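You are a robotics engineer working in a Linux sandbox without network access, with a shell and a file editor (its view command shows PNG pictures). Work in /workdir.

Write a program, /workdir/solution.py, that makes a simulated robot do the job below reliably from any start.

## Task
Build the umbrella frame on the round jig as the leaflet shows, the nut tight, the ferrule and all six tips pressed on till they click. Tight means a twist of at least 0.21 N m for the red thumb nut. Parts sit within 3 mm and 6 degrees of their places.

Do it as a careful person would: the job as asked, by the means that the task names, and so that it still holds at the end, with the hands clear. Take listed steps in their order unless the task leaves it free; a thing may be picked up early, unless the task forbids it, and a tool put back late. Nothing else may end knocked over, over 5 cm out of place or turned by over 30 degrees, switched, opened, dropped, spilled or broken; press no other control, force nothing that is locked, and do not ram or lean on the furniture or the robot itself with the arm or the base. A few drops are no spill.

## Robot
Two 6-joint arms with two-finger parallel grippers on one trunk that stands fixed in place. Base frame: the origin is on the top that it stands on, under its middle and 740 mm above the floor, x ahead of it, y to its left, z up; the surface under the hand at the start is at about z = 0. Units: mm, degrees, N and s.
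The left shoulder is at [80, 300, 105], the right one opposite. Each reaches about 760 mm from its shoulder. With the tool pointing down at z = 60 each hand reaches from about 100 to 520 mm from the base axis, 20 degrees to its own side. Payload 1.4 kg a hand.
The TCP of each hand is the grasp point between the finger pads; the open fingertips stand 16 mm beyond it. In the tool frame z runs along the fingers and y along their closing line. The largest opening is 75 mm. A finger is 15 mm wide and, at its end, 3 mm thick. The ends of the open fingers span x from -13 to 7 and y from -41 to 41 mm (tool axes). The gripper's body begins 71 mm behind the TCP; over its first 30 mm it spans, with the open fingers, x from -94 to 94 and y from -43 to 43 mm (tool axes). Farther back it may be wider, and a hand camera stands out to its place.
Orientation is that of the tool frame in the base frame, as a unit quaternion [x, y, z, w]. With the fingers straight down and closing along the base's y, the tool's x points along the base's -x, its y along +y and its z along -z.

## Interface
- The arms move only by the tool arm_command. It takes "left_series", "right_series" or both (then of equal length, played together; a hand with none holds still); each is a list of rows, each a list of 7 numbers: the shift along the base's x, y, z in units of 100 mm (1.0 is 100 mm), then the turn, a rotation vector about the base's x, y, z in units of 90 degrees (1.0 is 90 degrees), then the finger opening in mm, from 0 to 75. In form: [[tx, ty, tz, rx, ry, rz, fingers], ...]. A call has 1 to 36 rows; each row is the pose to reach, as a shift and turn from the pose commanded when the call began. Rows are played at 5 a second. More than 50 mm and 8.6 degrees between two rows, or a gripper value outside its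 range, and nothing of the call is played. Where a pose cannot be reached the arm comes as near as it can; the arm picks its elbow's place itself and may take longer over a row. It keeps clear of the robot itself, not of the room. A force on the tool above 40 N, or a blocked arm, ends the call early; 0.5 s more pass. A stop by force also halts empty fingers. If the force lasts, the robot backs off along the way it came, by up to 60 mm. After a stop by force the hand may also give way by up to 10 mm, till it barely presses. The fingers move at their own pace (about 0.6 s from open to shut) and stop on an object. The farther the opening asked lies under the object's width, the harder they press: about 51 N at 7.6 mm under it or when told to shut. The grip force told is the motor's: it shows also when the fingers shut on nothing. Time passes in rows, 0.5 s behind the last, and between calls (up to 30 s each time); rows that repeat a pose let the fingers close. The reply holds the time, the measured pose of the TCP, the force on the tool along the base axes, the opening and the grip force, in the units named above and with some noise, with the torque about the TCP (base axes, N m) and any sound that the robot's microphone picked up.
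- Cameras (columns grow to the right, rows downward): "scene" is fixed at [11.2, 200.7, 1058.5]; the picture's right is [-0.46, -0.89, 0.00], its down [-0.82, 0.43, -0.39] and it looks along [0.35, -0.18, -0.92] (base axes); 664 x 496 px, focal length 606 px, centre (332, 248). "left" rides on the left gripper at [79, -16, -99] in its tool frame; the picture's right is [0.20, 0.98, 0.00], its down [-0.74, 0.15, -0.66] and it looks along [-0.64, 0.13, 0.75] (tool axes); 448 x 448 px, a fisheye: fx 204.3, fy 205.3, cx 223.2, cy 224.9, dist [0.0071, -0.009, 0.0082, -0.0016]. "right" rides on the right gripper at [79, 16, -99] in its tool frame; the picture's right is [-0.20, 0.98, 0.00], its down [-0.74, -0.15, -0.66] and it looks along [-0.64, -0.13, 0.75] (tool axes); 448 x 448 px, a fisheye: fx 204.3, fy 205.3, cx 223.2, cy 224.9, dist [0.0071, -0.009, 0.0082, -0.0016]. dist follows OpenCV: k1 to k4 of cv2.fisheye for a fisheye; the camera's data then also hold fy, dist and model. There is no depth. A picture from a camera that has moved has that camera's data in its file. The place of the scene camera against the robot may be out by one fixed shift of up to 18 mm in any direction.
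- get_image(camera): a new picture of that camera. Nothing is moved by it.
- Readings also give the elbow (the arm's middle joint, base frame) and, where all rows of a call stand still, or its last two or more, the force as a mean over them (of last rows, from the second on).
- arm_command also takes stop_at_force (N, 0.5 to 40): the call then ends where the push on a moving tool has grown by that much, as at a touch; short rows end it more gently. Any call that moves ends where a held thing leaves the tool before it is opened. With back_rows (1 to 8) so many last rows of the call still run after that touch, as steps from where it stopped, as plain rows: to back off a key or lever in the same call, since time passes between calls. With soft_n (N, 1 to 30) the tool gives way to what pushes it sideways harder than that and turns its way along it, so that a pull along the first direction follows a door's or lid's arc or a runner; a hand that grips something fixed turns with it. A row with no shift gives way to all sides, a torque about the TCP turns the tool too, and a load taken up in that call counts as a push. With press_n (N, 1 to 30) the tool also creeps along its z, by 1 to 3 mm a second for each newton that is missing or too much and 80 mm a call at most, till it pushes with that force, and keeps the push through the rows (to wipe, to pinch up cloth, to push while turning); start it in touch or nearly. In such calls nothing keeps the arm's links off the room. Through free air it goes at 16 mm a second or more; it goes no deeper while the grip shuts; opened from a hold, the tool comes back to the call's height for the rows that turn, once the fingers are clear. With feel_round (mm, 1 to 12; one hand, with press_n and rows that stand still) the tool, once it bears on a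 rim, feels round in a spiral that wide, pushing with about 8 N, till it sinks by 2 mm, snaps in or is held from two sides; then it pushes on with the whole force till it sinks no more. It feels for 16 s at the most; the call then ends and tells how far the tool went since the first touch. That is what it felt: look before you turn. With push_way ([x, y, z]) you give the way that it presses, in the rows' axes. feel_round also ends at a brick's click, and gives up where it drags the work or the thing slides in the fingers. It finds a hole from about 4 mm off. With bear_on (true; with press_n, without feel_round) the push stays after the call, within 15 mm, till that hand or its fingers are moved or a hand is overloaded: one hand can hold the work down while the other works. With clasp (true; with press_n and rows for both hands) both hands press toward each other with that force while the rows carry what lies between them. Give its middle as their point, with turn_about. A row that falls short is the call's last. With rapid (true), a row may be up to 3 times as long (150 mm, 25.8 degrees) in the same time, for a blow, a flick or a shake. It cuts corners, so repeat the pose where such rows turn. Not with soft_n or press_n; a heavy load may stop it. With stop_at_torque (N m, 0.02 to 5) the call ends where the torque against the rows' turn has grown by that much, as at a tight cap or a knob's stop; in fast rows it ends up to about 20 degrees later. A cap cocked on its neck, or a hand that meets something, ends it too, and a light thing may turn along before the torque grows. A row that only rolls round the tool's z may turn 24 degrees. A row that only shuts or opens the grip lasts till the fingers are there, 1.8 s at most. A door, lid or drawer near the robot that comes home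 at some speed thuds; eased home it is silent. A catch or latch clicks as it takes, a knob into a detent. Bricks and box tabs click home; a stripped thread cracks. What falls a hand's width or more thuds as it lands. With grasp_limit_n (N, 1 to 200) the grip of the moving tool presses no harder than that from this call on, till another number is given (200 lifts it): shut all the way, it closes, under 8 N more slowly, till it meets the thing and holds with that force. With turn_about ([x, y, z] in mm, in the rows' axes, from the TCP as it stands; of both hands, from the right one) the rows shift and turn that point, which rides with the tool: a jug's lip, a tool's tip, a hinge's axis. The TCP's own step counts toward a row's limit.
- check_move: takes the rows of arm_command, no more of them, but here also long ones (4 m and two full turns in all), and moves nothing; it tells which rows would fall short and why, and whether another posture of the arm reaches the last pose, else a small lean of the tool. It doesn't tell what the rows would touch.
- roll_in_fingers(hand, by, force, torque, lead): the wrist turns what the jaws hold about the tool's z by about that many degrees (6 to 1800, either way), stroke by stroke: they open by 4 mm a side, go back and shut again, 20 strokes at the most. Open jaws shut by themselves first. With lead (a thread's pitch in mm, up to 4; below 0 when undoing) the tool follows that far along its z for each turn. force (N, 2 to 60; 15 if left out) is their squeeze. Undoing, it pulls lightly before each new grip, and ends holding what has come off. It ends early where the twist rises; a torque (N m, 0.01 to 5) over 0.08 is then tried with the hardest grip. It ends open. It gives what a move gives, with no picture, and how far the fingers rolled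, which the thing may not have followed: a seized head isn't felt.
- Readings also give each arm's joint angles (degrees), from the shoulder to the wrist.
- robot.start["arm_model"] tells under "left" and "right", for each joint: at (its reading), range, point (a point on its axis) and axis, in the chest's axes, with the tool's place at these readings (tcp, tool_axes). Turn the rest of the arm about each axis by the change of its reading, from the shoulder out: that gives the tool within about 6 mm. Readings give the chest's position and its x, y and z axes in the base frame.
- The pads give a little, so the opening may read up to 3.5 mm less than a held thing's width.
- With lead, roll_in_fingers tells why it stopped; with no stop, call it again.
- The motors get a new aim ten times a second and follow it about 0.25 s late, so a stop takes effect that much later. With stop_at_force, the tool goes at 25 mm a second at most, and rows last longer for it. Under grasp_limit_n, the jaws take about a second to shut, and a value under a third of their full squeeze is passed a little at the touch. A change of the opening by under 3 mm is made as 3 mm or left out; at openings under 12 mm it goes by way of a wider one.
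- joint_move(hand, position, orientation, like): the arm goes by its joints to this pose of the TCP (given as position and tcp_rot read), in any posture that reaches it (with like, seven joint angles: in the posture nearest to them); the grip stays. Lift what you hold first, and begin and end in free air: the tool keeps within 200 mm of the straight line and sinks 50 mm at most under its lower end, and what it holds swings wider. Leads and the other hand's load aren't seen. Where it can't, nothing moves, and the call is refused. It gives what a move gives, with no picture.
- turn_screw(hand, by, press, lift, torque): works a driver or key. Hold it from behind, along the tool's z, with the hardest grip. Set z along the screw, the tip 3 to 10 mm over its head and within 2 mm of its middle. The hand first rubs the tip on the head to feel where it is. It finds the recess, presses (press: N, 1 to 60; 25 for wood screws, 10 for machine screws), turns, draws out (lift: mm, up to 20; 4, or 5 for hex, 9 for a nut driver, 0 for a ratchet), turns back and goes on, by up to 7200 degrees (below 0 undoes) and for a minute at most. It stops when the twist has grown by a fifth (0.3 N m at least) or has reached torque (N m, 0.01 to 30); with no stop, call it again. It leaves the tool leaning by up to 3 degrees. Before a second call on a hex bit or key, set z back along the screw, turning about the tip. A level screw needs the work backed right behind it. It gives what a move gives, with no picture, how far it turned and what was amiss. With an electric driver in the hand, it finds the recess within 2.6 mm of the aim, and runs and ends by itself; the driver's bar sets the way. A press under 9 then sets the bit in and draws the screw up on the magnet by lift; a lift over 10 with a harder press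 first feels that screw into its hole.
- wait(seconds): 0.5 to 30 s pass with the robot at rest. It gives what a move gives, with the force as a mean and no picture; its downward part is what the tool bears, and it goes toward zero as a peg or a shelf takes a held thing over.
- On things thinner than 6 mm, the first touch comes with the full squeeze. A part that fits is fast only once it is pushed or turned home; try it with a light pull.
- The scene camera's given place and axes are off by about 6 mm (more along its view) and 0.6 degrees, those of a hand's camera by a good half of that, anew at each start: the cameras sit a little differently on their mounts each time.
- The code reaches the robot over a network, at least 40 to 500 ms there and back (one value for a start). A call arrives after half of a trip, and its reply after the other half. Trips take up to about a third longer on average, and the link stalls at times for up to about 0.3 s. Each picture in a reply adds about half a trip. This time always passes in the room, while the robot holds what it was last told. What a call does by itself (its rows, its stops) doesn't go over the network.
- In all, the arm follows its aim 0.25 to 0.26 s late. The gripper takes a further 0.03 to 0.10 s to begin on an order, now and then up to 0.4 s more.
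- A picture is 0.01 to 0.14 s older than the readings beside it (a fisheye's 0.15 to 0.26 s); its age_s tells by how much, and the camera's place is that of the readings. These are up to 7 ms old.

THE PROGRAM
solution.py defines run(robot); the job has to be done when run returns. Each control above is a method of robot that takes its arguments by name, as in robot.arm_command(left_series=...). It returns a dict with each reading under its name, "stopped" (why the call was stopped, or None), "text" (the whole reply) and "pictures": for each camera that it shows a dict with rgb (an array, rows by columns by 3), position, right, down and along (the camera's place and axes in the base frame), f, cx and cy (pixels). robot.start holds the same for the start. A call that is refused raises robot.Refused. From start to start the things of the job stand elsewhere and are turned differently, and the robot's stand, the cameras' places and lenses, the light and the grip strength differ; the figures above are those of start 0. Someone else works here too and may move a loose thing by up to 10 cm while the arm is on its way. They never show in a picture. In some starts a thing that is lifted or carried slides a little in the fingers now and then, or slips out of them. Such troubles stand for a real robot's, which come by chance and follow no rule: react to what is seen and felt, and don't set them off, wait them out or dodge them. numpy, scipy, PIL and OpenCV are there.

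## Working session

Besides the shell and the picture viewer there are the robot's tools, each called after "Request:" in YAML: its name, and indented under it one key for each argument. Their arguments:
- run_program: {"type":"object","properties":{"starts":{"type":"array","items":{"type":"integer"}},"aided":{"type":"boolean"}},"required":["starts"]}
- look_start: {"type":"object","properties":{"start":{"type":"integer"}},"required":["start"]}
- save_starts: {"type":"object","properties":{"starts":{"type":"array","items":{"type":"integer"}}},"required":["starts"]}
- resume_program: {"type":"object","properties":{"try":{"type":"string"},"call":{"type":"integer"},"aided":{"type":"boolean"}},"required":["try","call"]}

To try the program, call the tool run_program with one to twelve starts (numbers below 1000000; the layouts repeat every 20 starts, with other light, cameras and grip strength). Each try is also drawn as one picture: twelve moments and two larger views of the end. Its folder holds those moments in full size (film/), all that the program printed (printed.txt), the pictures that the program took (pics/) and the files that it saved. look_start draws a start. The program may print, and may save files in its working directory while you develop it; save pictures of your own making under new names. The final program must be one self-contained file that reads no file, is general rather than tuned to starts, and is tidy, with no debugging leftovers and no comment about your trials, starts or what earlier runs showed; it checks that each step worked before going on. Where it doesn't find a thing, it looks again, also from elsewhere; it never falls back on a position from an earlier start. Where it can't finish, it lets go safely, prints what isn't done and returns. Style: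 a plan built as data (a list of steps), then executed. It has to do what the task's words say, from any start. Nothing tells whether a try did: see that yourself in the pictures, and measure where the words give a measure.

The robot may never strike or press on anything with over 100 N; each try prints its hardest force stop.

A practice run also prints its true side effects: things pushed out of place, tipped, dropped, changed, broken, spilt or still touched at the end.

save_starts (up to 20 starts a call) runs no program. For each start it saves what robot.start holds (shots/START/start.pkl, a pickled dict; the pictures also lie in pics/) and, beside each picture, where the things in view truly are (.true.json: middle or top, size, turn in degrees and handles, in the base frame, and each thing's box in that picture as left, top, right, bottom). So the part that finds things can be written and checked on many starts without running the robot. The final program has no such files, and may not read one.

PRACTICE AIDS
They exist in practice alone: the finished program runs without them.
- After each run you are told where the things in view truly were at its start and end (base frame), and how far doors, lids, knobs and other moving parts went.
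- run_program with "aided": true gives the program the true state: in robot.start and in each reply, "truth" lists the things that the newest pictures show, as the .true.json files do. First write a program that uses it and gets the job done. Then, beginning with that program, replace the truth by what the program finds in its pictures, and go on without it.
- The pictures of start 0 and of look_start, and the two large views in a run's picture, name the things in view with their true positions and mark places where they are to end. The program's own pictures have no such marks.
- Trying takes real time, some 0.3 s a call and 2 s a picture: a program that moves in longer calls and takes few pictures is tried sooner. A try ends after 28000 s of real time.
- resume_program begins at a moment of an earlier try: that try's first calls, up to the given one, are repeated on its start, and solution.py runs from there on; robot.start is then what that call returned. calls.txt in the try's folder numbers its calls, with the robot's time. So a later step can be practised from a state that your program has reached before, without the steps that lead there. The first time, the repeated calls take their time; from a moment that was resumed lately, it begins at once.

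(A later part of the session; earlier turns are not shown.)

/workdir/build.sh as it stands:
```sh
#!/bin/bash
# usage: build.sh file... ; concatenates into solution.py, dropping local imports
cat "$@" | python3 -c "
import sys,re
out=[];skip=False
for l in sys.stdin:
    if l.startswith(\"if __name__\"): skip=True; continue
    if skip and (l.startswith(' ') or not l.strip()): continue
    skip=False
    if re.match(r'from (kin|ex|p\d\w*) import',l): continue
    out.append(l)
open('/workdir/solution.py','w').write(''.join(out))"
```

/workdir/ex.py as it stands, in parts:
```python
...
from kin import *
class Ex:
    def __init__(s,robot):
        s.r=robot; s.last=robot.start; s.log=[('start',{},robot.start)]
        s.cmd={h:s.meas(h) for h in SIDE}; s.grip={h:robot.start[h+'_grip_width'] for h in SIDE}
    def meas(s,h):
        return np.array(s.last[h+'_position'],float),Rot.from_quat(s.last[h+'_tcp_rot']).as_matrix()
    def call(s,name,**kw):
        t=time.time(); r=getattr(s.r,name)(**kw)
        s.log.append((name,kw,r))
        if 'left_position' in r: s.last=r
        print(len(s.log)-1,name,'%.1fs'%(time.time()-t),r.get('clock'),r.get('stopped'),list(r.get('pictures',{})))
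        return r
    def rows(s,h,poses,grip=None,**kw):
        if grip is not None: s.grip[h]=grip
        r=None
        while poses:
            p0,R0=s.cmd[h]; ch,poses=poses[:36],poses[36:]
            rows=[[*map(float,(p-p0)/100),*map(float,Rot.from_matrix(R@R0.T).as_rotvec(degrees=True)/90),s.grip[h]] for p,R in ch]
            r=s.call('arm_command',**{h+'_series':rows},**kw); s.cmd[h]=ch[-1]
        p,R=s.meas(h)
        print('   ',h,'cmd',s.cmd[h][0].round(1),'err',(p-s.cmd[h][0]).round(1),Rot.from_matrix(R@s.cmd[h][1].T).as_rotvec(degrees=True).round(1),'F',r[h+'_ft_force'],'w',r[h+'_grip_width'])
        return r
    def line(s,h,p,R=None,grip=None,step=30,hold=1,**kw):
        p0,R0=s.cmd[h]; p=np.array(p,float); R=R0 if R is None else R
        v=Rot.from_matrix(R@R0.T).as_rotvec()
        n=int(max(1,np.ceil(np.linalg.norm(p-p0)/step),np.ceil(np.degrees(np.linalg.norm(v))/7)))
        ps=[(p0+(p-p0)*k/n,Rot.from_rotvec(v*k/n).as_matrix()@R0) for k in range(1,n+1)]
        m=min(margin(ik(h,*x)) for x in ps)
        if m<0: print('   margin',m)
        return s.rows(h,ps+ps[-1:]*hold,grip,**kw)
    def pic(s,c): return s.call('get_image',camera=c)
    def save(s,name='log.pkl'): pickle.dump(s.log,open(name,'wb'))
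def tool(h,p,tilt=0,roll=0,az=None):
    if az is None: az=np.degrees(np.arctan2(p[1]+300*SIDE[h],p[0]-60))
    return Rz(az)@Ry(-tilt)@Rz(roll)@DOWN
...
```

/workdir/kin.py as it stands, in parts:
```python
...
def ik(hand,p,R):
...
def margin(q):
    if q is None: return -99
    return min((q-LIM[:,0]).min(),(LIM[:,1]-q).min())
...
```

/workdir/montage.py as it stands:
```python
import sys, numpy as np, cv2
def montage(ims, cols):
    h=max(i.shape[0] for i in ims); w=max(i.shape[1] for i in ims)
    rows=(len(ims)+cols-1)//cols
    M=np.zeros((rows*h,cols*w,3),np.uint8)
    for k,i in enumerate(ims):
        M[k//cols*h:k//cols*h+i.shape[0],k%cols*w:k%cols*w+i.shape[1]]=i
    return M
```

```bash
cd /workdir; grep -A1 stopped runs/004_start9/printed.txt; grep -B1 -A3 -E "SKIP|margin" runs/004_start9/printed.txt | head -20; cat > show.py <<'E'
import pickle,cv2,numpy as np,sys,glob
from montage import montage
def load(run): return pickle.load(open(glob.glob(f'runs/{run}*/log.pkl')[0],'rb'))
def pics(L):
    out={}
    for i,(n,k,r) in enumerate(L):
        if n=='get_image':
            for c,p in r['pictures'].items(): out[i]=(c,p)
    return out
if __name__=='__main__':
    P=pics(load(sys.argv[1])); a,b=int(sys.argv[2]),int(sys.argv[3])
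    ims=[]
    for i,(c,p) in P.items():
        if a<=i<=b:
            im=p['rgb'][:,:,::-1].copy()
            if len(sys.argv)>4: im=im[:int(sys.argv[4])]
            cv2.putText(im,f'{i}{c[0]}',(3,20),0,.7,(0,255,255),2); ims.append(im)
    cv2.imwrite('v/a.png',montage(ims,4))
E
python3 show.py 004 0 36 330
```

```text
23 arm_command 0.4s 28.9 stopped in row 6 (right hand): the force on the tool passed its limit at 48 N (the readings are from after the stop); the commanded pose is now the measured one []
    right cmd [ 200. -200.   60.] err [ 96.3 -88.2  20.5] [-18.7 -24.2 -23.4] F [-2.4, -0.8, -1.1] w 72.0
--
60 arm_command 0.4s 66.8 stopped in row 5 (left hand): the force on the tool passed its limit at 40 N (the readings are from after the stop); the commanded pose is now the measured one []
    left cmd [175.   0.  40.] err [3.2 2.6 5.7] [-0.4 -0.2  0.5] F [-0.3, 0.7, -1.1] w 75.0
```

View /workdir/v/a.png

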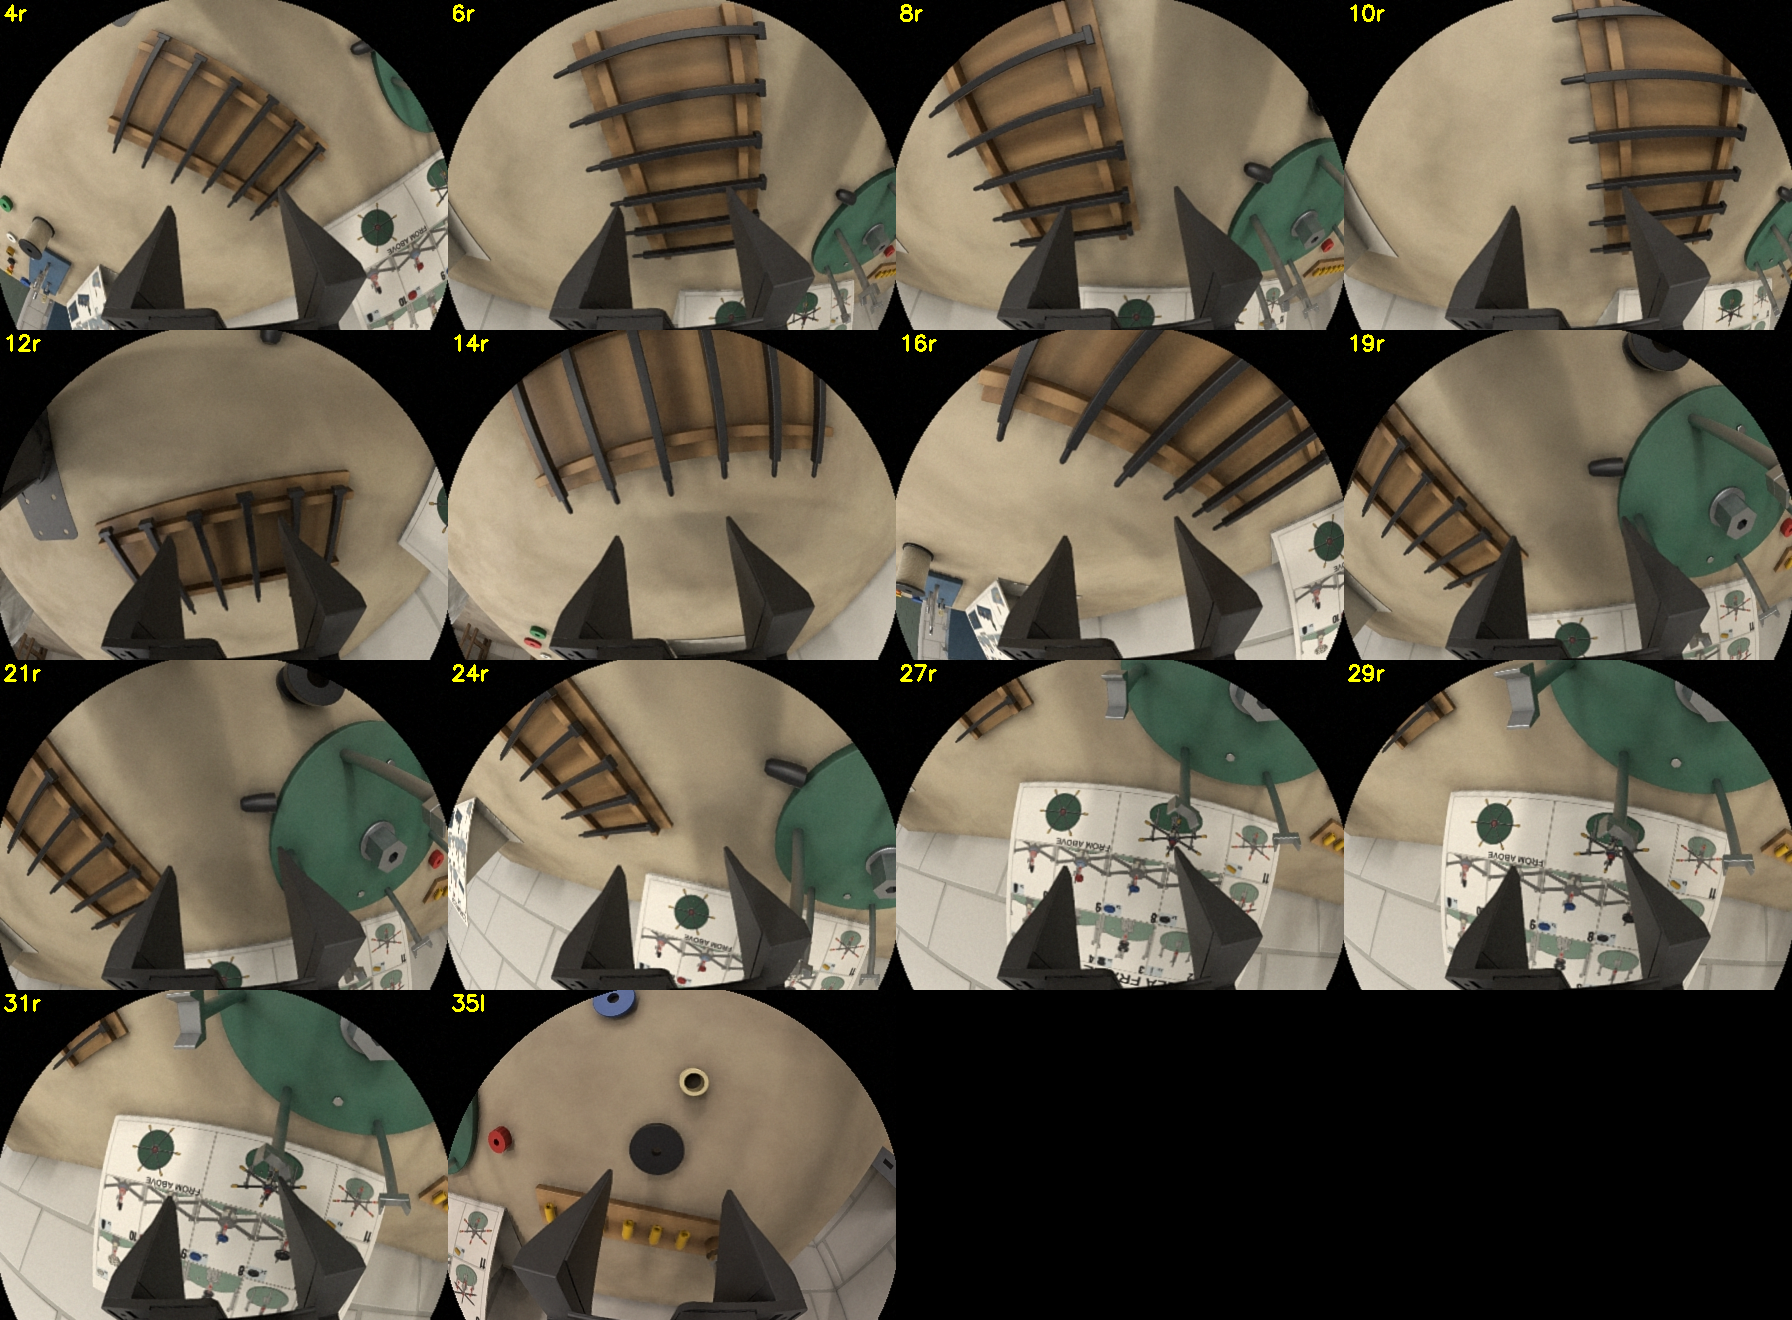

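```bash
cd /workdir; python3 show.py 004 36 66 330
```

```text
(no output)
```

View /workdir/v/a.png

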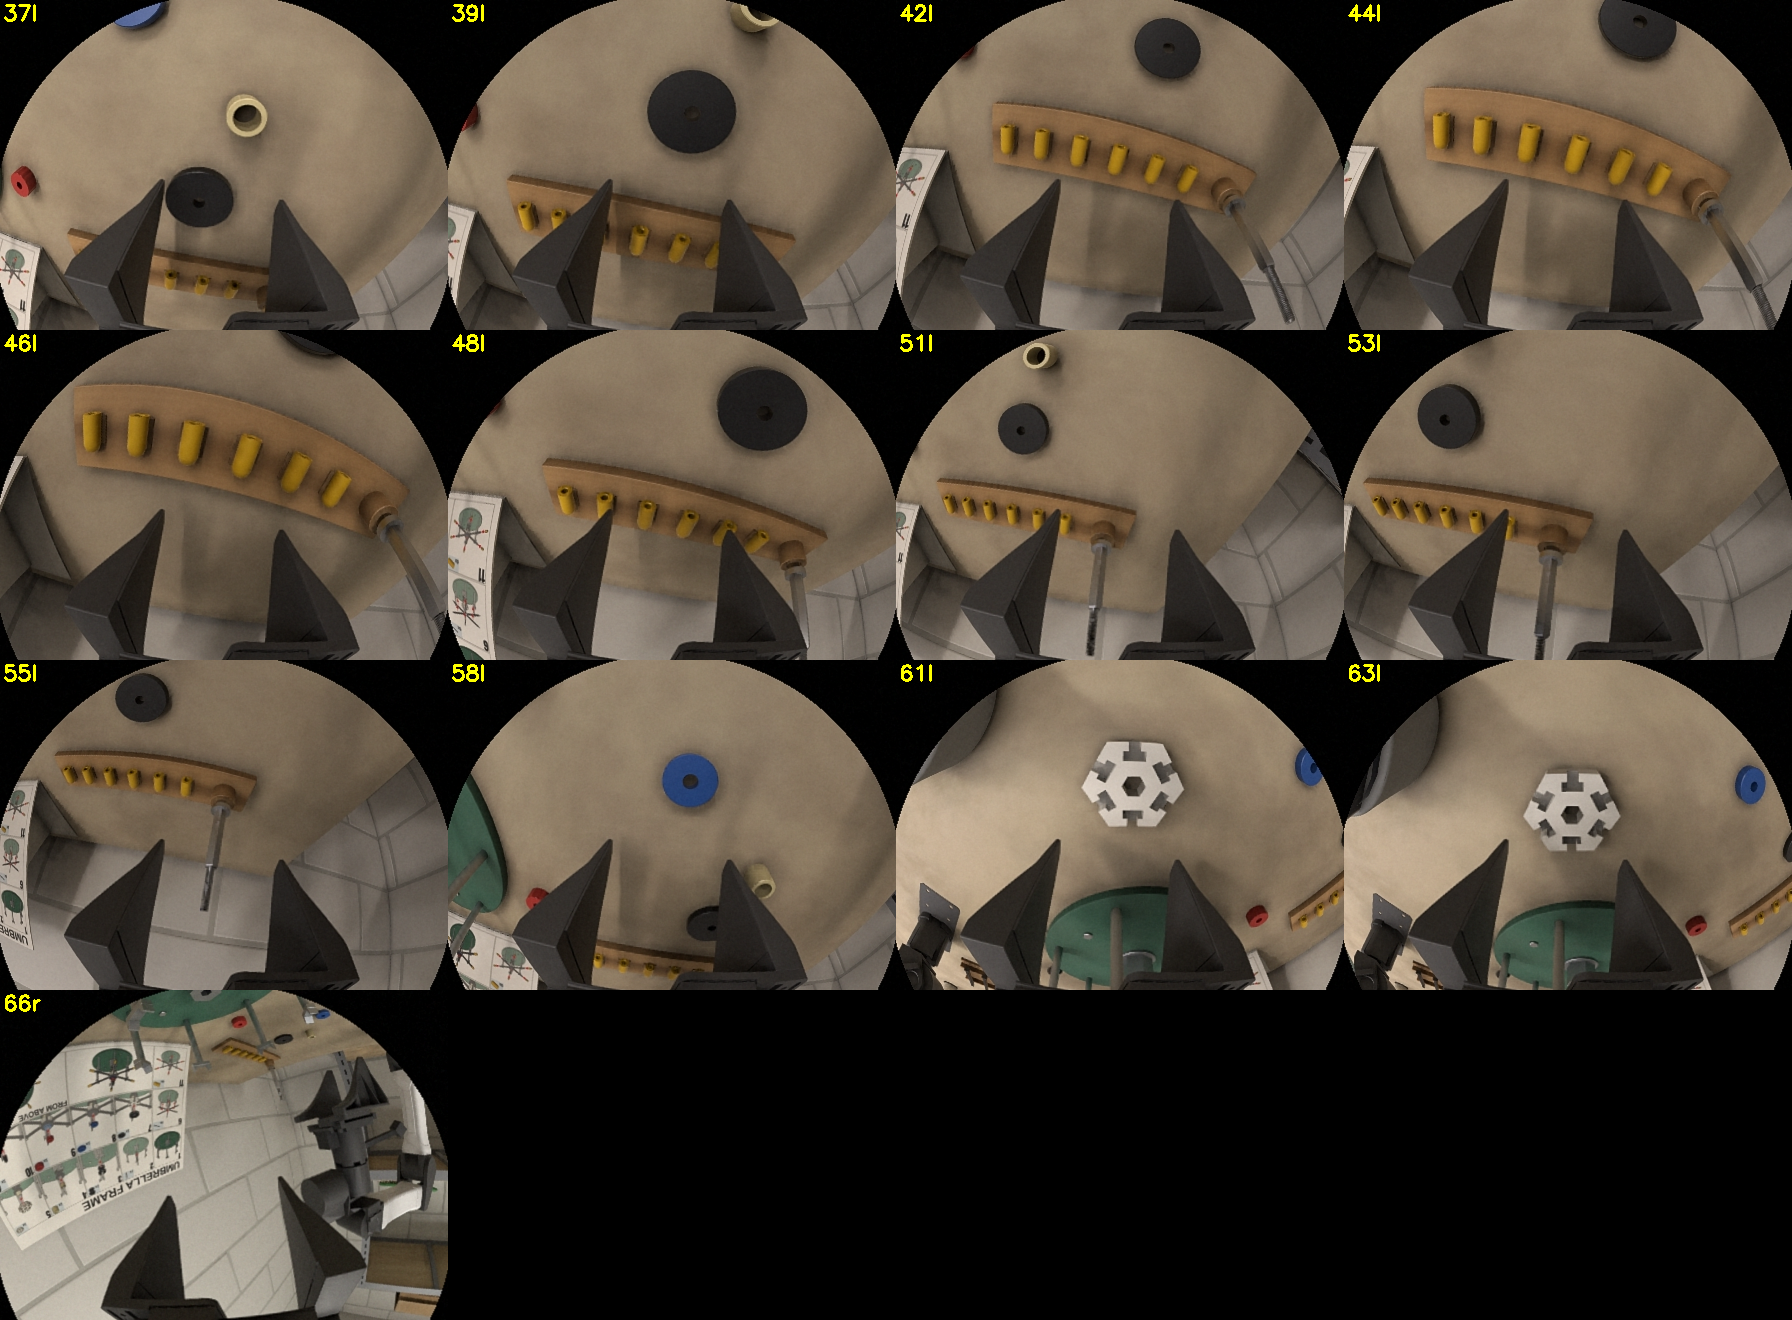

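```bash
cd /workdir; python3 - <<'E'
s=open('ex.py').read()
s=s.replace("s.cmd[h]=ch[-1]\n","s.cmd[h]=ch[-1]\n            if r['stopped']:\n                s.cmd[h]=s.meas(h); break\n")
s=s.replace("print(len(s.log)-1,name,'%.1fs'%(time.time()-t),r.get('clock'),r.get('stopped'),list(r.get('pictures',{})))","if r.get('stopped'): print(len(s.log)-1,name,r.get('clock'),r.get('stopped'))")
s=s.replace("        print('   ',h,'cmd'","        if s.verbose: print('   ',len(s.log)-1,h,'cmd'").replace("class Ex:\n","class Ex:\n    verbose=False\n")
open('ex.py','w').write(s)
E
python3 -c "
import pickle,numpy as np,cv2
for s in range(20):
    d=pickle.load(open(f'shots/{s}/start.pkl','rb'));p=d['pictures']['scene']
    def bp(u,v,z=0):
        r=p['along']+p['right']*(u[:,None]-p['cx'])/p['f']+p['down']*(v[:,None]-p['cy'])/p['f']; return (p['position']+r*(z-p['position'][2])/r[:,2:])
    im=p['rgb'].astype(float); g=(im[...,1]>1.15*im[...,0])&(im[...,1]>im[...,2]*1.03)&(im[...,1]>30)
    g=cv2.morphologyEx(g.astype(np.uint8),cv2.MORPH_OPEN,np.ones((3,3)))
    v,u=np.nonzero(g); P=bp(u,v,10); P=P[(P[:,0]<480)&(abs(P[:,1])<250)&(P[:,0]>180)]
    print(s,cv2.minEnclosingCircle(P[:,:2].astype(np.float32)) if len(P) else None)
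d=pickle.load(open('shots/19/start.pkl','rb'));cv2.imwrite('v/a.png',d['pictures']['scene']['rgb'][:,:,::-1])
"
```

```text
0 ((367.1032409667969, -51.28209686279297), 125.89444732666016)
1 ((367.84991455078125, 37.63199996948242), 139.96873474121094)
2 ((367.7904357910156, -44.61602783203125), 121.32796478271484)
3 ((359.5013732910156, -131.11404418945312), 114.58523559570312)
4 ((367.1037902832031, -37.2427978515625), 118.51289367675781)
5 ((376.3822937011719, -51.401161193847656), 118.22415924072266)
6 ((367.2358703613281, -37.88885498046875), 125.3703384399414)
7 ((362.19012451171875, -59.37672424316406), 126.19200897216797)
8 ((379.16729736328125, -64.30345153808594), 130.95907592773438)
9 ((316.5614929199219, -109.88488006591797), 135.61058044433594)
10 ((316.7577209472656, -40.59407043457031), 125.11512756347656)
11 ((313.905029296875, -183.78297424316406), 94.01985168457031)
12 ((355.0760192871094, -49.154296875), 126.46520233154297)
13 ((367.5674133300781, -58.12119674682617), 119.47472381591797)
14 ((367.0377502441406, -41.84707260131836), 126.84962463378906)
15 ((361.40960693359375, -118.69145202636719), 124.2822494506836)
16 ((375.84222412109375, -145.5998077392578), 119.16012573242188)
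17 ((368.7516784667969, -70.09268188476562), 118.57891845703125)
18 ((382.1195068359375, 50.431602478027344), 122.69447326660156)
19 ((358.31988525390625, -57.332462310791016), 119.85236358642578)
```

View /workdir/v/a.png

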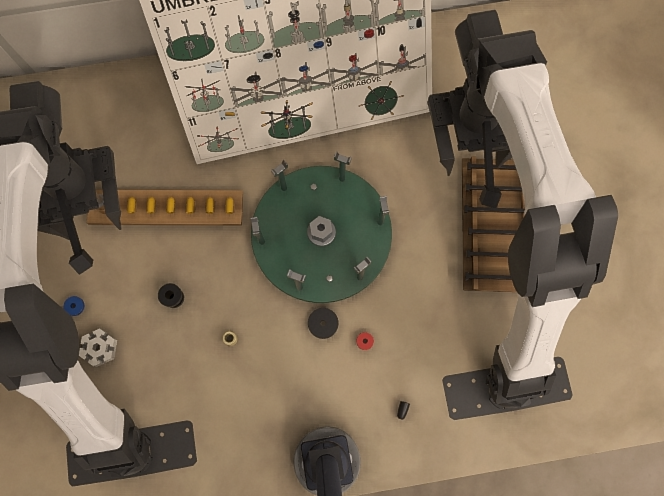

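```bash
cd /workdir; cat > t1.py <<'E'
def run(robot):
    e=Ex(robot)
    def go(h,p,tilt=0,roll=0,az=None,pic=True,grip=None):
        p=np.array(p,float); R=tool(h,p,tilt,roll,az)
        if margin(ik(h,p,R))<0: print('SKIP',h,p,ik(h,p,R)); return
        e.line(h,p,R,grip); 
        if pic: e.pic(h)
    L,R='left','right'
    go(L,[330,290,175],8,pic=False)
    go(R,[330,-290,175],8,pic=False)
    go(R,[300,-130,160],6)
    go(R,[360,-50,150],10)
    go(R,[400,-20,140],14)
    go(R,[380,-50,130],10,60)
    go(R,[380,-50,130],10,-60)
    go(R,[350,-20,130],10,100)
    go(R,[400,-80,130],10,-100)
    go(R,[355,-52,130],10,0,pic=False)
    go(R,[358,-50,85],3,0,40)
    go(R,[370,-40,75],3,0,40)
    go(R,[358,-50,150],12,0,40,False)
    go(R,[330,-75,150],30,0)
    go(R,[300,-100,150],45,0)
    go(R,[450,-120,140],25,0,10)
    go(R,[480,-120,170],35,0,10)
    go(R,[500,-100,230],45,0,10)
    go(R,[470,0,170],35,0,15)
    go(R,[490,40,230],50,0,15)
    go(R,[470,100,200],50,0,30)
    go(R,[300,-150,200],30,0,None,False)
    go(R,[220,-100,200],45,0,85,False)
    for roll in (-100,-50,0,40,85):
        go(L,[240,90,170],4,roll,None,False); e.pic(R)
    go(L,[240,90,170],4,85,None,False,0); e.line(L,e.cmd[L][0],hold=4); e.pic(R); e.pic(L)
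    go(L,[240,90,170],4,40,None,False,0); e.pic(R)
    go(L,[240,90,170],4,-45,None,False,0); e.pic(R)
    go(L,[240,90,170],4,-100,None,False,0); e.pic(R)
    for g in (0,12,30,50):
        e.line(R,e.cmd[R][0],grip=g,hold=4); e.pic(R)
    e.save()
E
./build.sh kin.py ex.py t1.py
```

```text
(no output)
```

Request:
run_program:
  starts: [19]

```text
start 19: the program crashed; ended at 0 s after 1 calls; force stops 0; side effects: none; picture: runs/005_start19/film.png
truly, at the start (base frame, mm): umbrella shaft middle [465.0, 302.0, 81.0], turned -100.0 degrees; black runner middle [292.0, 207.0, 16.0], turned 19.0 degrees; cream spacer middle [210.0, 124.0, 10.0], turned -68.0 degrees; white crown middle [231.0, 335.0, 8.0], turned 16.0 degrees; black rib middle [232.0, -333.0, 20.0], turned 78.0 degrees; black rib middle [268.0, -344.0, 20.0], turned 78.0 degrees; black rib middle [305.0, -354.0, 20.0], turned 78.0 degrees; black rib middle [343.0, -356.0, 20.0], turned 78.0 degrees; black rib middle [380.0, -367.0, 20.0], turned 78.0 degrees; black rib middle [417.0, -377.0, 20.0], turned 78.0 degrees; black cover middle [210.0, -28.0, 4.0], turned -3.0 degrees; blue washer middle [306.0, 370.0, 4.0], turned -37.0 degrees; yellow tip middle [459.0, 257.0, 16.0], turned -100.0 degrees; yellow tip middle [453.0, 225.0, 16.0], turned -100.0 degrees; yellow tip middle [448.0, 192.0, 16.0], turned -100.0 degrees; yellow tip middle [442.0, 160.0, 16.0], turned -100.0 degrees
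truly, at the end (base frame, mm): umbrella shaft middle [465.0, 302.0, 81.0], turned -100.0 degrees; black runner middle [292.0, 207.0, 16.0], turned 19.0 degrees; cream spacer middle [210.0, 124.0, 10.0], turned -68.0 degrees; white crown middle [231.0, 335.0, 8.0], turned 16.0 degrees; black rib middle [232.0, -333.0, 20.0], turned 78.0 degrees; black rib middle [268.0, -344.0, 20.0], turned 78.0 degrees; black rib middle [305.0, -354.0, 20.0], turned 78.0 degrees; black rib middle [343.0, -356.0, 20.0], turned 78.0 degrees; black rib middle [380.0, -367.0, 20.0], turned 78.0 degrees; black rib middle [417.0, -377.0, 20.0], turned 78.0 degrees; black cover middle [210.0, -28.0, 4.0], turned -3.0 degrees; blue washer middle [306.0, 370.0, 4.0], turned -37.0 degrees; yellow tip middle [459.0, 257.0, 16.0], turned -100.0 degrees; yellow tip middle [453.0, 225.0, 16.0], turned -100.0 degrees; yellow tip middle [448.0, 192.0, 16.0], turned -100.0 degrees; yellow tip middle [442.0, 160.0, 16.0], turned -100.0 degrees
Traceback (most recent call last):
  File "solution.py", line 103, in run
    go(L,[330,290,175],8,pic=False)
    ~~^^^^^^^^^^^^^^^^^^^^^^^^^^^^^
  File "solution.py", line 100, in go
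    e.line(h,p,R,grip);
    ~~~~~~^^^^^^^^^^^^
  File "solution.py", line 78, in line
    return s.rows(h,ps+ps[-1:]*hold,grip,**kw)
           ~~~~~~^^^^^^^^^^^^^^^^^^^^^^^^^^^^^
  File "solution.py", line 65, in rows
    r=s.call('arm_command',**{h+'_series':rows},**kw); s.cmd[h]=ch[-1]
  File "solution.py", line 54, in call
    t=time.time(); r=getattr(s.r,name)(**kw)
                     ~~~~~~~~~~~~~~~~~^^^^^^
Refused: 75.1 is not a number from 0 to 75
```

```bash
cd /workdir; python3 show.py 005 0 38 330
```

```text
Traceback (most recent call last):
  File "/workdir/show.py", line 11, in <module>
    P=pics(load(sys.argv[1])); a,b=int(sys.argv[2]),int(sys.argv[3])
           ~~~~^^^^^^^^^^^^^
  File "/workdir/show.py", line 3, in load
    def load(run): return pickle.load(open(glob.glob(f'runs/{run}*/log.pkl')[0],'rb'))
                                           ~~~~~~~~~~~~~~~~~~~~~~~~~~~~~~~~~^^^
IndexError: list index out of range
```

View /workdir/v/a.png

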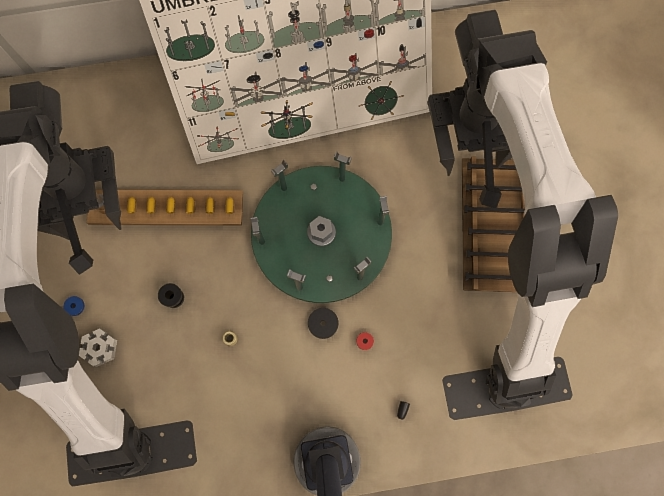

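```bash
cd /workdir; sed -i "s/s.grip={h:robot.start\[h+'_grip_width'\] for h in SIDE}/s.grip={h:75 for h in SIDE}/" ex.py; ./build.sh kin.py ex.py t1.py
```

```text
(no output)
```

Request:
run_program:
  starts: [19]

```text
start 19: the program ran to its end; ended at 82 s after 68 calls; force stops 0; side effects: none; picture: runs/006_start19/film.png
truly, at the start (base frame, mm): umbrella shaft middle [465.0, 302.0, 81.0], turned -100.0 degrees; black runner middle [292.0, 207.0, 16.0], turned 19.0 degrees; cream spacer middle [210.0, 124.0, 10.0], turned -68.0 degrees; white crown middle [231.0, 335.0, 8.0], turned 16.0 degrees; black rib middle [232.0, -333.0, 20.0], turned 78.0 degrees; black rib middle [268.0, -344.0, 20.0], turned 78.0 degrees; black rib middle [305.0, -354.0, 20.0], turned 78.0 degrees; black rib middle [343.0, -356.0, 20.0], turned 78.0 degrees; black rib middle [380.0, -367.0, 20.0], turned 78.0 degrees; black rib middle [417.0, -377.0, 20.0], turned 78.0 degrees; black cover middle [210.0, -28.0, 4.0], turned -3.0 degrees; blue washer middle [306.0, 370.0, 4.0], turned -37.0 degrees; yellow tip middle [459.0, 257.0, 16.0], turned -100.0 degrees; yellow tip middle [453.0, 225.0, 16.0], turned -100.0 degrees; yellow tip middle [448.0, 192.0, 16.0], turned -100.0 degrees; yellow tip middle [442.0, 160.0, 16.0], turned -100.0 degrees
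truly, at the end (base frame, mm): umbrella shaft middle [465.0, 302.0, 81.0], turned -100.0 degrees; black runner middle [292.0, 207.0, 16.0], turned 19.0 degrees; cream spacer middle [210.0, 124.0, 10.0], turned -68.0 degrees; white crown middle [231.0, 335.0, 8.0], turned 16.0 degrees; black rib middle [232.0, -333.0, 20.0], turned 78.0 degrees; black rib middle [268.0, -344.0, 20.0], turned 78.0 degrees; black rib middle [305.0, -354.0, 20.0], turned 78.0 degrees; black rib middle [343.0, -356.0, 20.0], turned 78.0 degrees; black rib middle [380.0, -367.0, 20.0], turned 78.0 degrees; black rib middle [417.0, -377.0, 20.0], turned 78.0 degrees; black cover middle [210.0, -28.0, 4.0], turned -3.0 degrees; blue washer middle [306.0, 370.0, 4.0], turned -37.0 degrees; yellow tip middle [459.0, 257.0, 16.0], turned -100.0 degrees; yellow tip middle [453.0, 225.0, 16.0], turned -100.0 degrees; yellow tip middle [448.0, 192.0, 16.0], turned -100.0 degrees; yellow tip middle [442.0, 160.0, 16.0], turned -100.0 degrees
   margin -61.984726419052606
```

```bash
cd /workdir; python3 show.py 006 0 38 330
```

```text
(no output)
```

View /workdir/v/a.png

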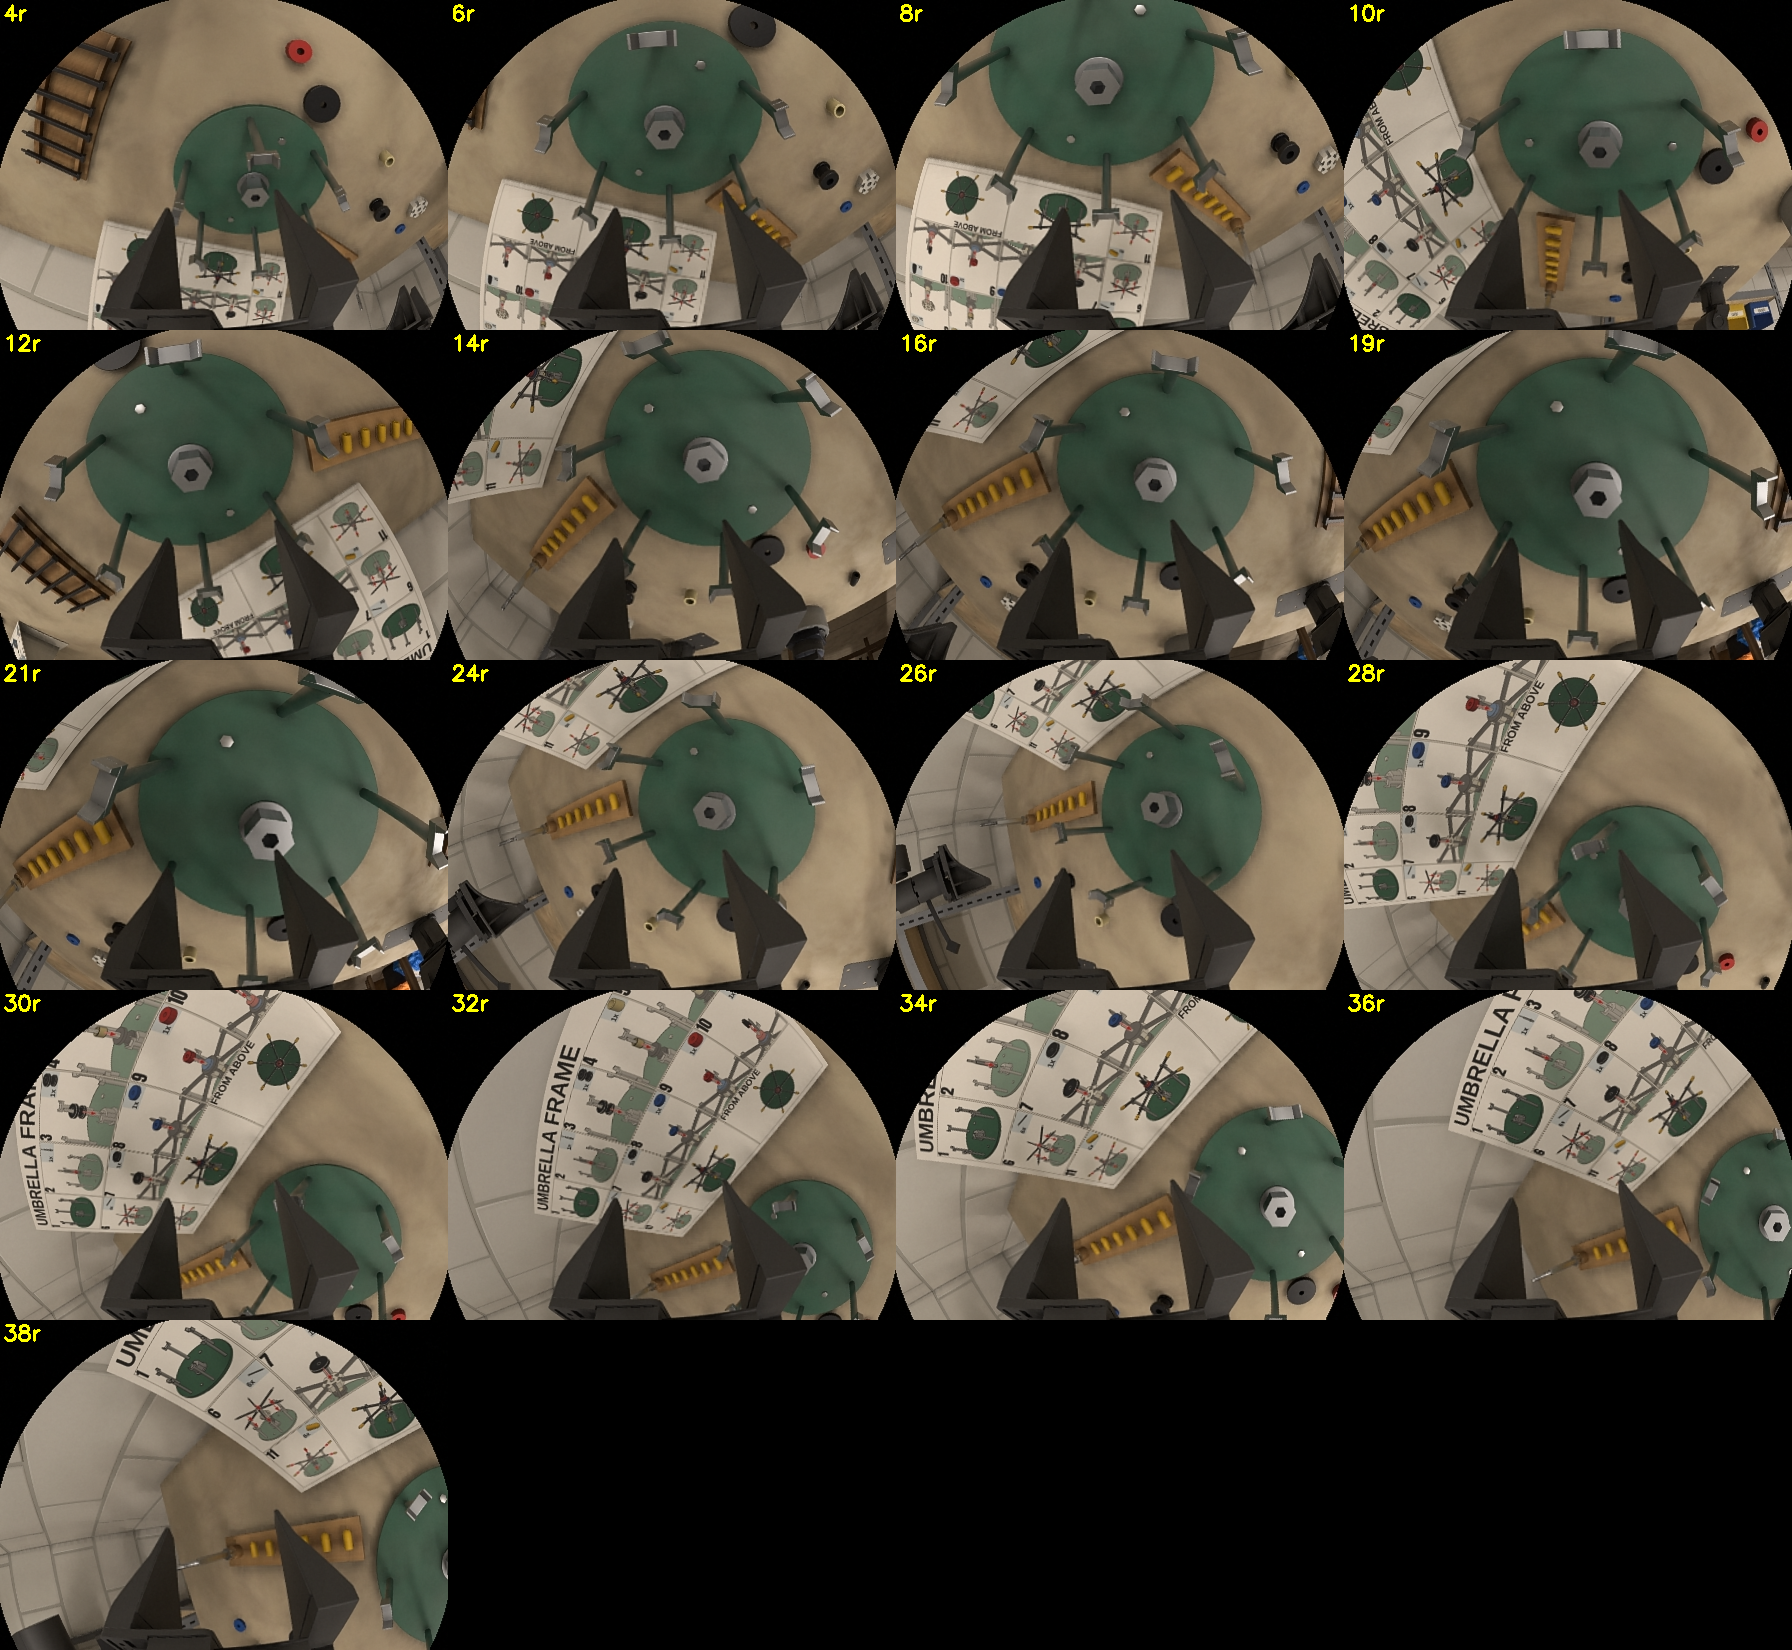

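```bash
cd /workdir; cat > cam0.py <<'E'
import numpy as np, cv2
from scipy.spatial.transform import Rotation as Rot
from show import load,pics
from montage import montage
from kin import *
np.set_printoptions(precision=2,suppress=True,linewidth=170)
class Cam:
    def __init__(s,p):
        s.rgb=p['rgb']; s.p=np.array(p['position'],float)
        U,_,V=np.linalg.svd(np.array([p['right'],p['down'],p['along']]).T); s.R=U@V
        s.f=np.array([p['f'],p.get('fy',p['f'])]); s.c=np.array([p['cx'],p['cy']]); s.k=p.get('dist')
    def projc(s,X):
        if s.k is None: return X[...,:2]/X[...,2:]*s.f+s.c
        r=np.hypot(X[...,0],X[...,1])+1e-12; t=np.arctan2(r,X[...,2]); t2=t*t; k=s.k
        return X[...,:2]*(t*(1+t2*(k[0]+t2*(k[1]+t2*(k[2]+t2*k[3]))))/r)[...,None]*s.f+s.c
    def proj(s,P): return s.projc((np.asarray(P,float)-s.p)@s.R)
    def rayc(s,uv):
        m=(np.asarray(uv,float)-s.c)/s.f
        if s.k is None:
            d=np.concatenate([m,np.ones_like(m[...,:1])],-1); return d/np.linalg.norm(d,axis=-1,keepdims=True)
        r=np.linalg.norm(m,axis=-1)+1e-12; t=r.copy(); k=s.k
        for _ in range(4):
            t2=t*t; t=r/(1+t2*(k[0]+t2*(k[1]+t2*(k[2]+t2*k[3]))))
        return np.concatenate([m*(np.sin(t)/r)[...,None],np.cos(t)[...,None]],-1)
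    def ray(s,uv): return s.rayc(uv)@s.R.T
    def plane(s,uv,z):
        d=s.ray(uv); return s.p+d*((z-s.p[2])/d[...,2:])
    def sample(s,P):
        uv=s.proj(P).astype(np.float32); return cv2.remap(s.rgb,uv[...,0],uv[...,1],cv2.INTER_CUBIC)
def zoom(c,uv,half_deg=12,n=440,up=None,gain=1.0):
    """pinhole view about pixel uv; returns Cam"""
    z=c.ray(uv); y=c.R[:,1] if up is None else -np.array(up,float); x=np.cross(y,z); x/=np.linalg.norm(x); y=np.cross(z,x)
    f=n/2/np.tan(np.radians(half_deg))
    v=Cam(dict(rgb=None,position=c.p,right=x,down=y,along=z,f=f,cx=n/2,cy=n/2))
    g=np.stack(np.meshgrid(np.arange(n),np.arange(n)),-1)
    im=c.sample(c.p+100*v.ray(g))
    v.rgb=np.ascontiguousarray((255*(im/255.)**(1/gain)).astype(np.uint8)); return v
def save(ims,cols,name='v/a.png'): cv2.imwrite(name,montage([i[:,:,::-1] for i in ims],cols))
def cams(run): return {i:Cam(p) for i,(c,p) in pics(load(run)).items()}
E
python3 -c "
from cam0 import *
C=cams('006')
ims=[zoom(C[i],uv,h,620,(0,0,1)).rgb for i,uv,h in [(28,(130,110),28),(30,(130,110),28),(30,(210,90),28),(34,(130,90),28),(34,(230,100),24),(38,(250,70),24)]]
save(ims,3)
ims=[zoom(C[i],(225,150),32,440,(0,0,1),1.8).rgb for i in C if 40<i<60]
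save(ims,5,'v/b.png'); print(list(C))
"
```

```text
[4, 6, 8, 10, 12, 14, 16, 19, 21, 24, 26, 28, 30, 32, 34, 36, 38, 42, 44, 46, 48, 50, 53, 54, 56, 58, 60, 62, 64, 66, 68]
```

View /workdir/v/a.png

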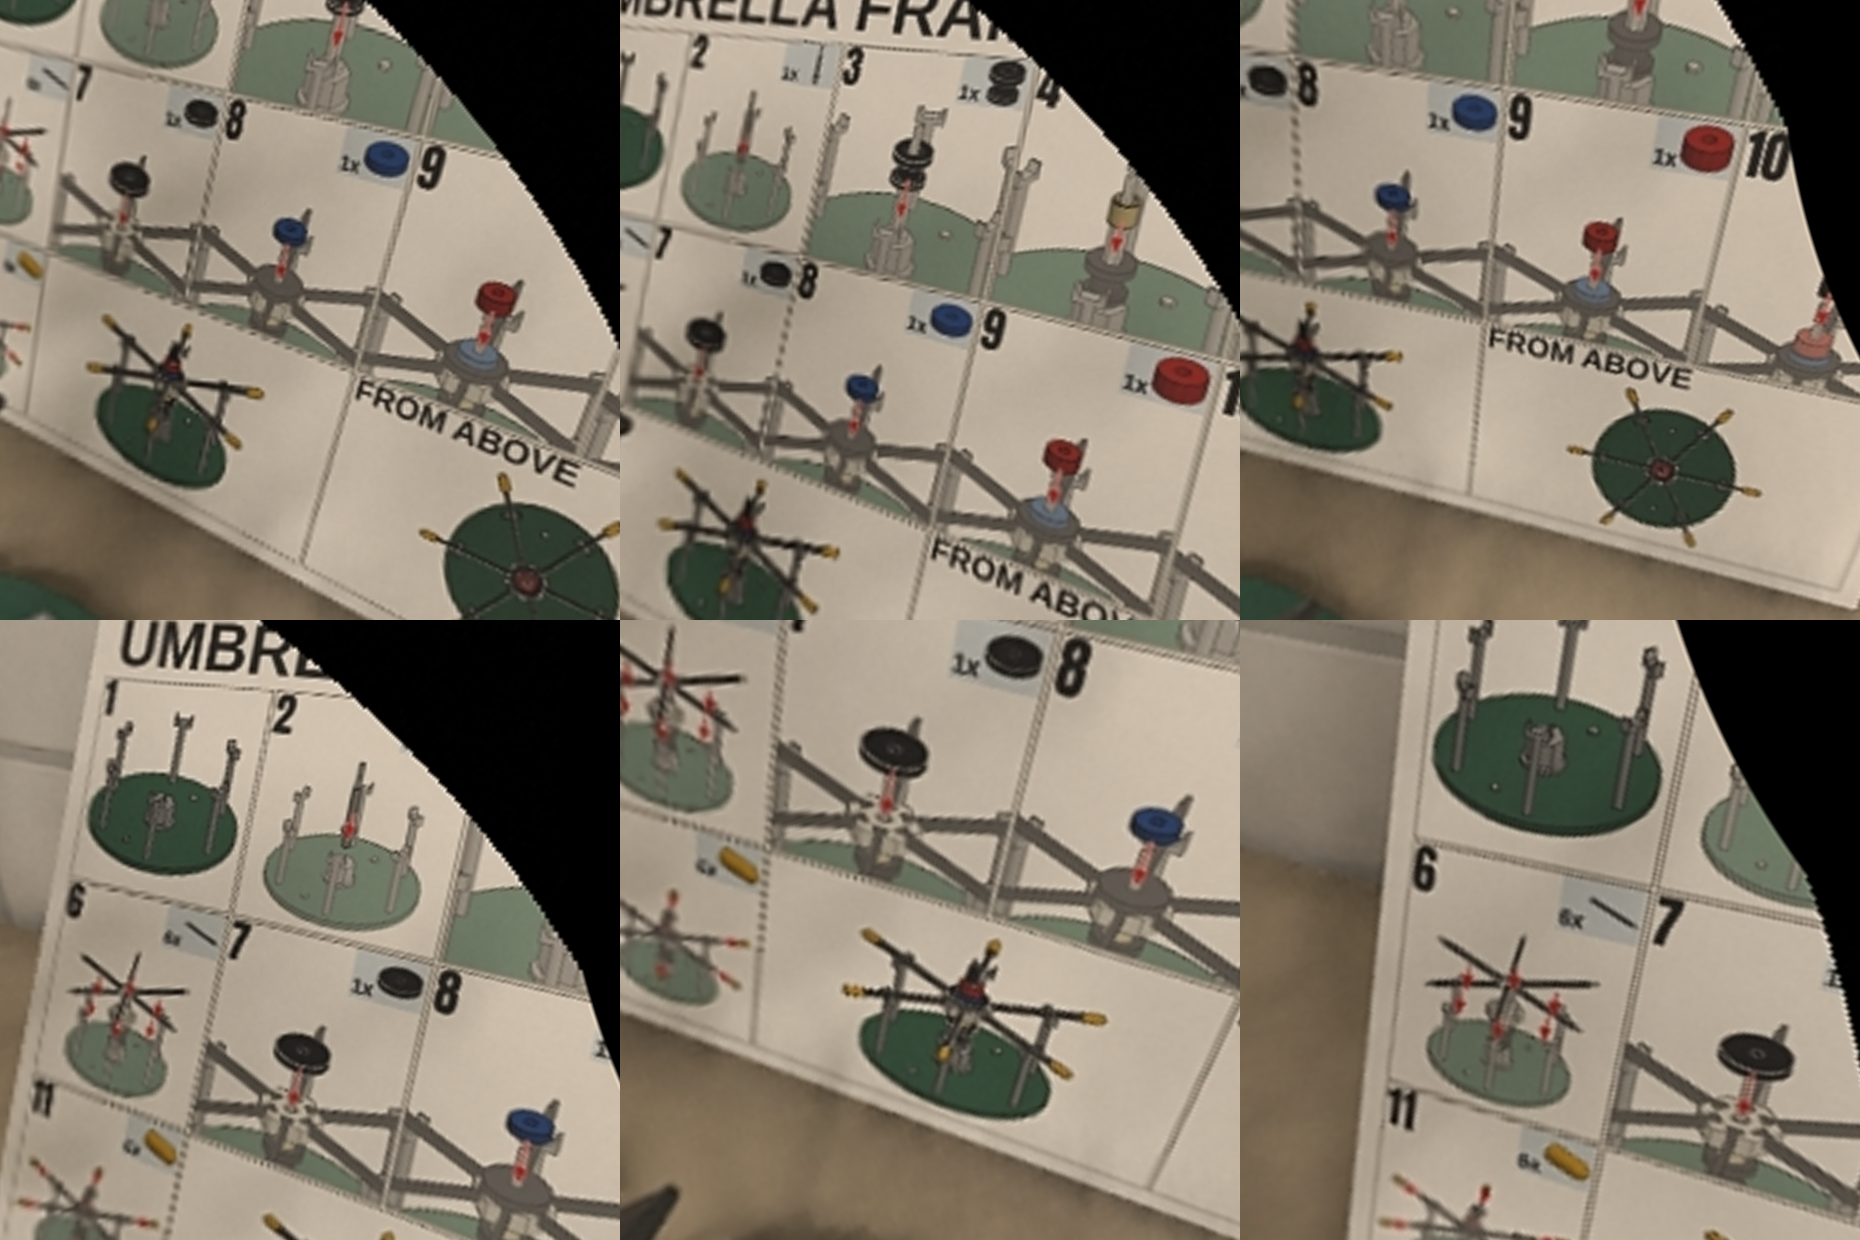

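```bash
cd /workdir; python3 -c "
from cam0 import *
C=cams('006')
ims=[]
for i in [42,44,46,48,50,53,56,58,60]:
    c=C[i]; uv=c.proj([240,90,240]); print(i,uv,c.p)
ims=[C[i].rgb for i in [42,46,50,53,54,58,62,66]]
save(ims,4)
"
```

```text
42 [ 97.72 288.4 ] [ 316.9 -191.2  301.8]
44 [ 97.72 288.4 ] [ 316.9 -191.1  301.8]
46 [ 97.62 288.38] [ 316.8 -191.1  301.7]
48 [ 97.61 288.37] [ 316.8 -191.1  301.7]
50 [ 97.59 288.36] [ 316.8 -191.1  301.7]
53 [ 97.53 288.38] [ 316.8 -191.1  301.6]
56 [ 97.49 288.35] [ 316.8 -191.1  301.6]
58 [ 97.5  288.36] [ 316.8 -191.1  301.6]
60 [ 97.43 288.39] [ 316.8 -191.1  301.5]
```

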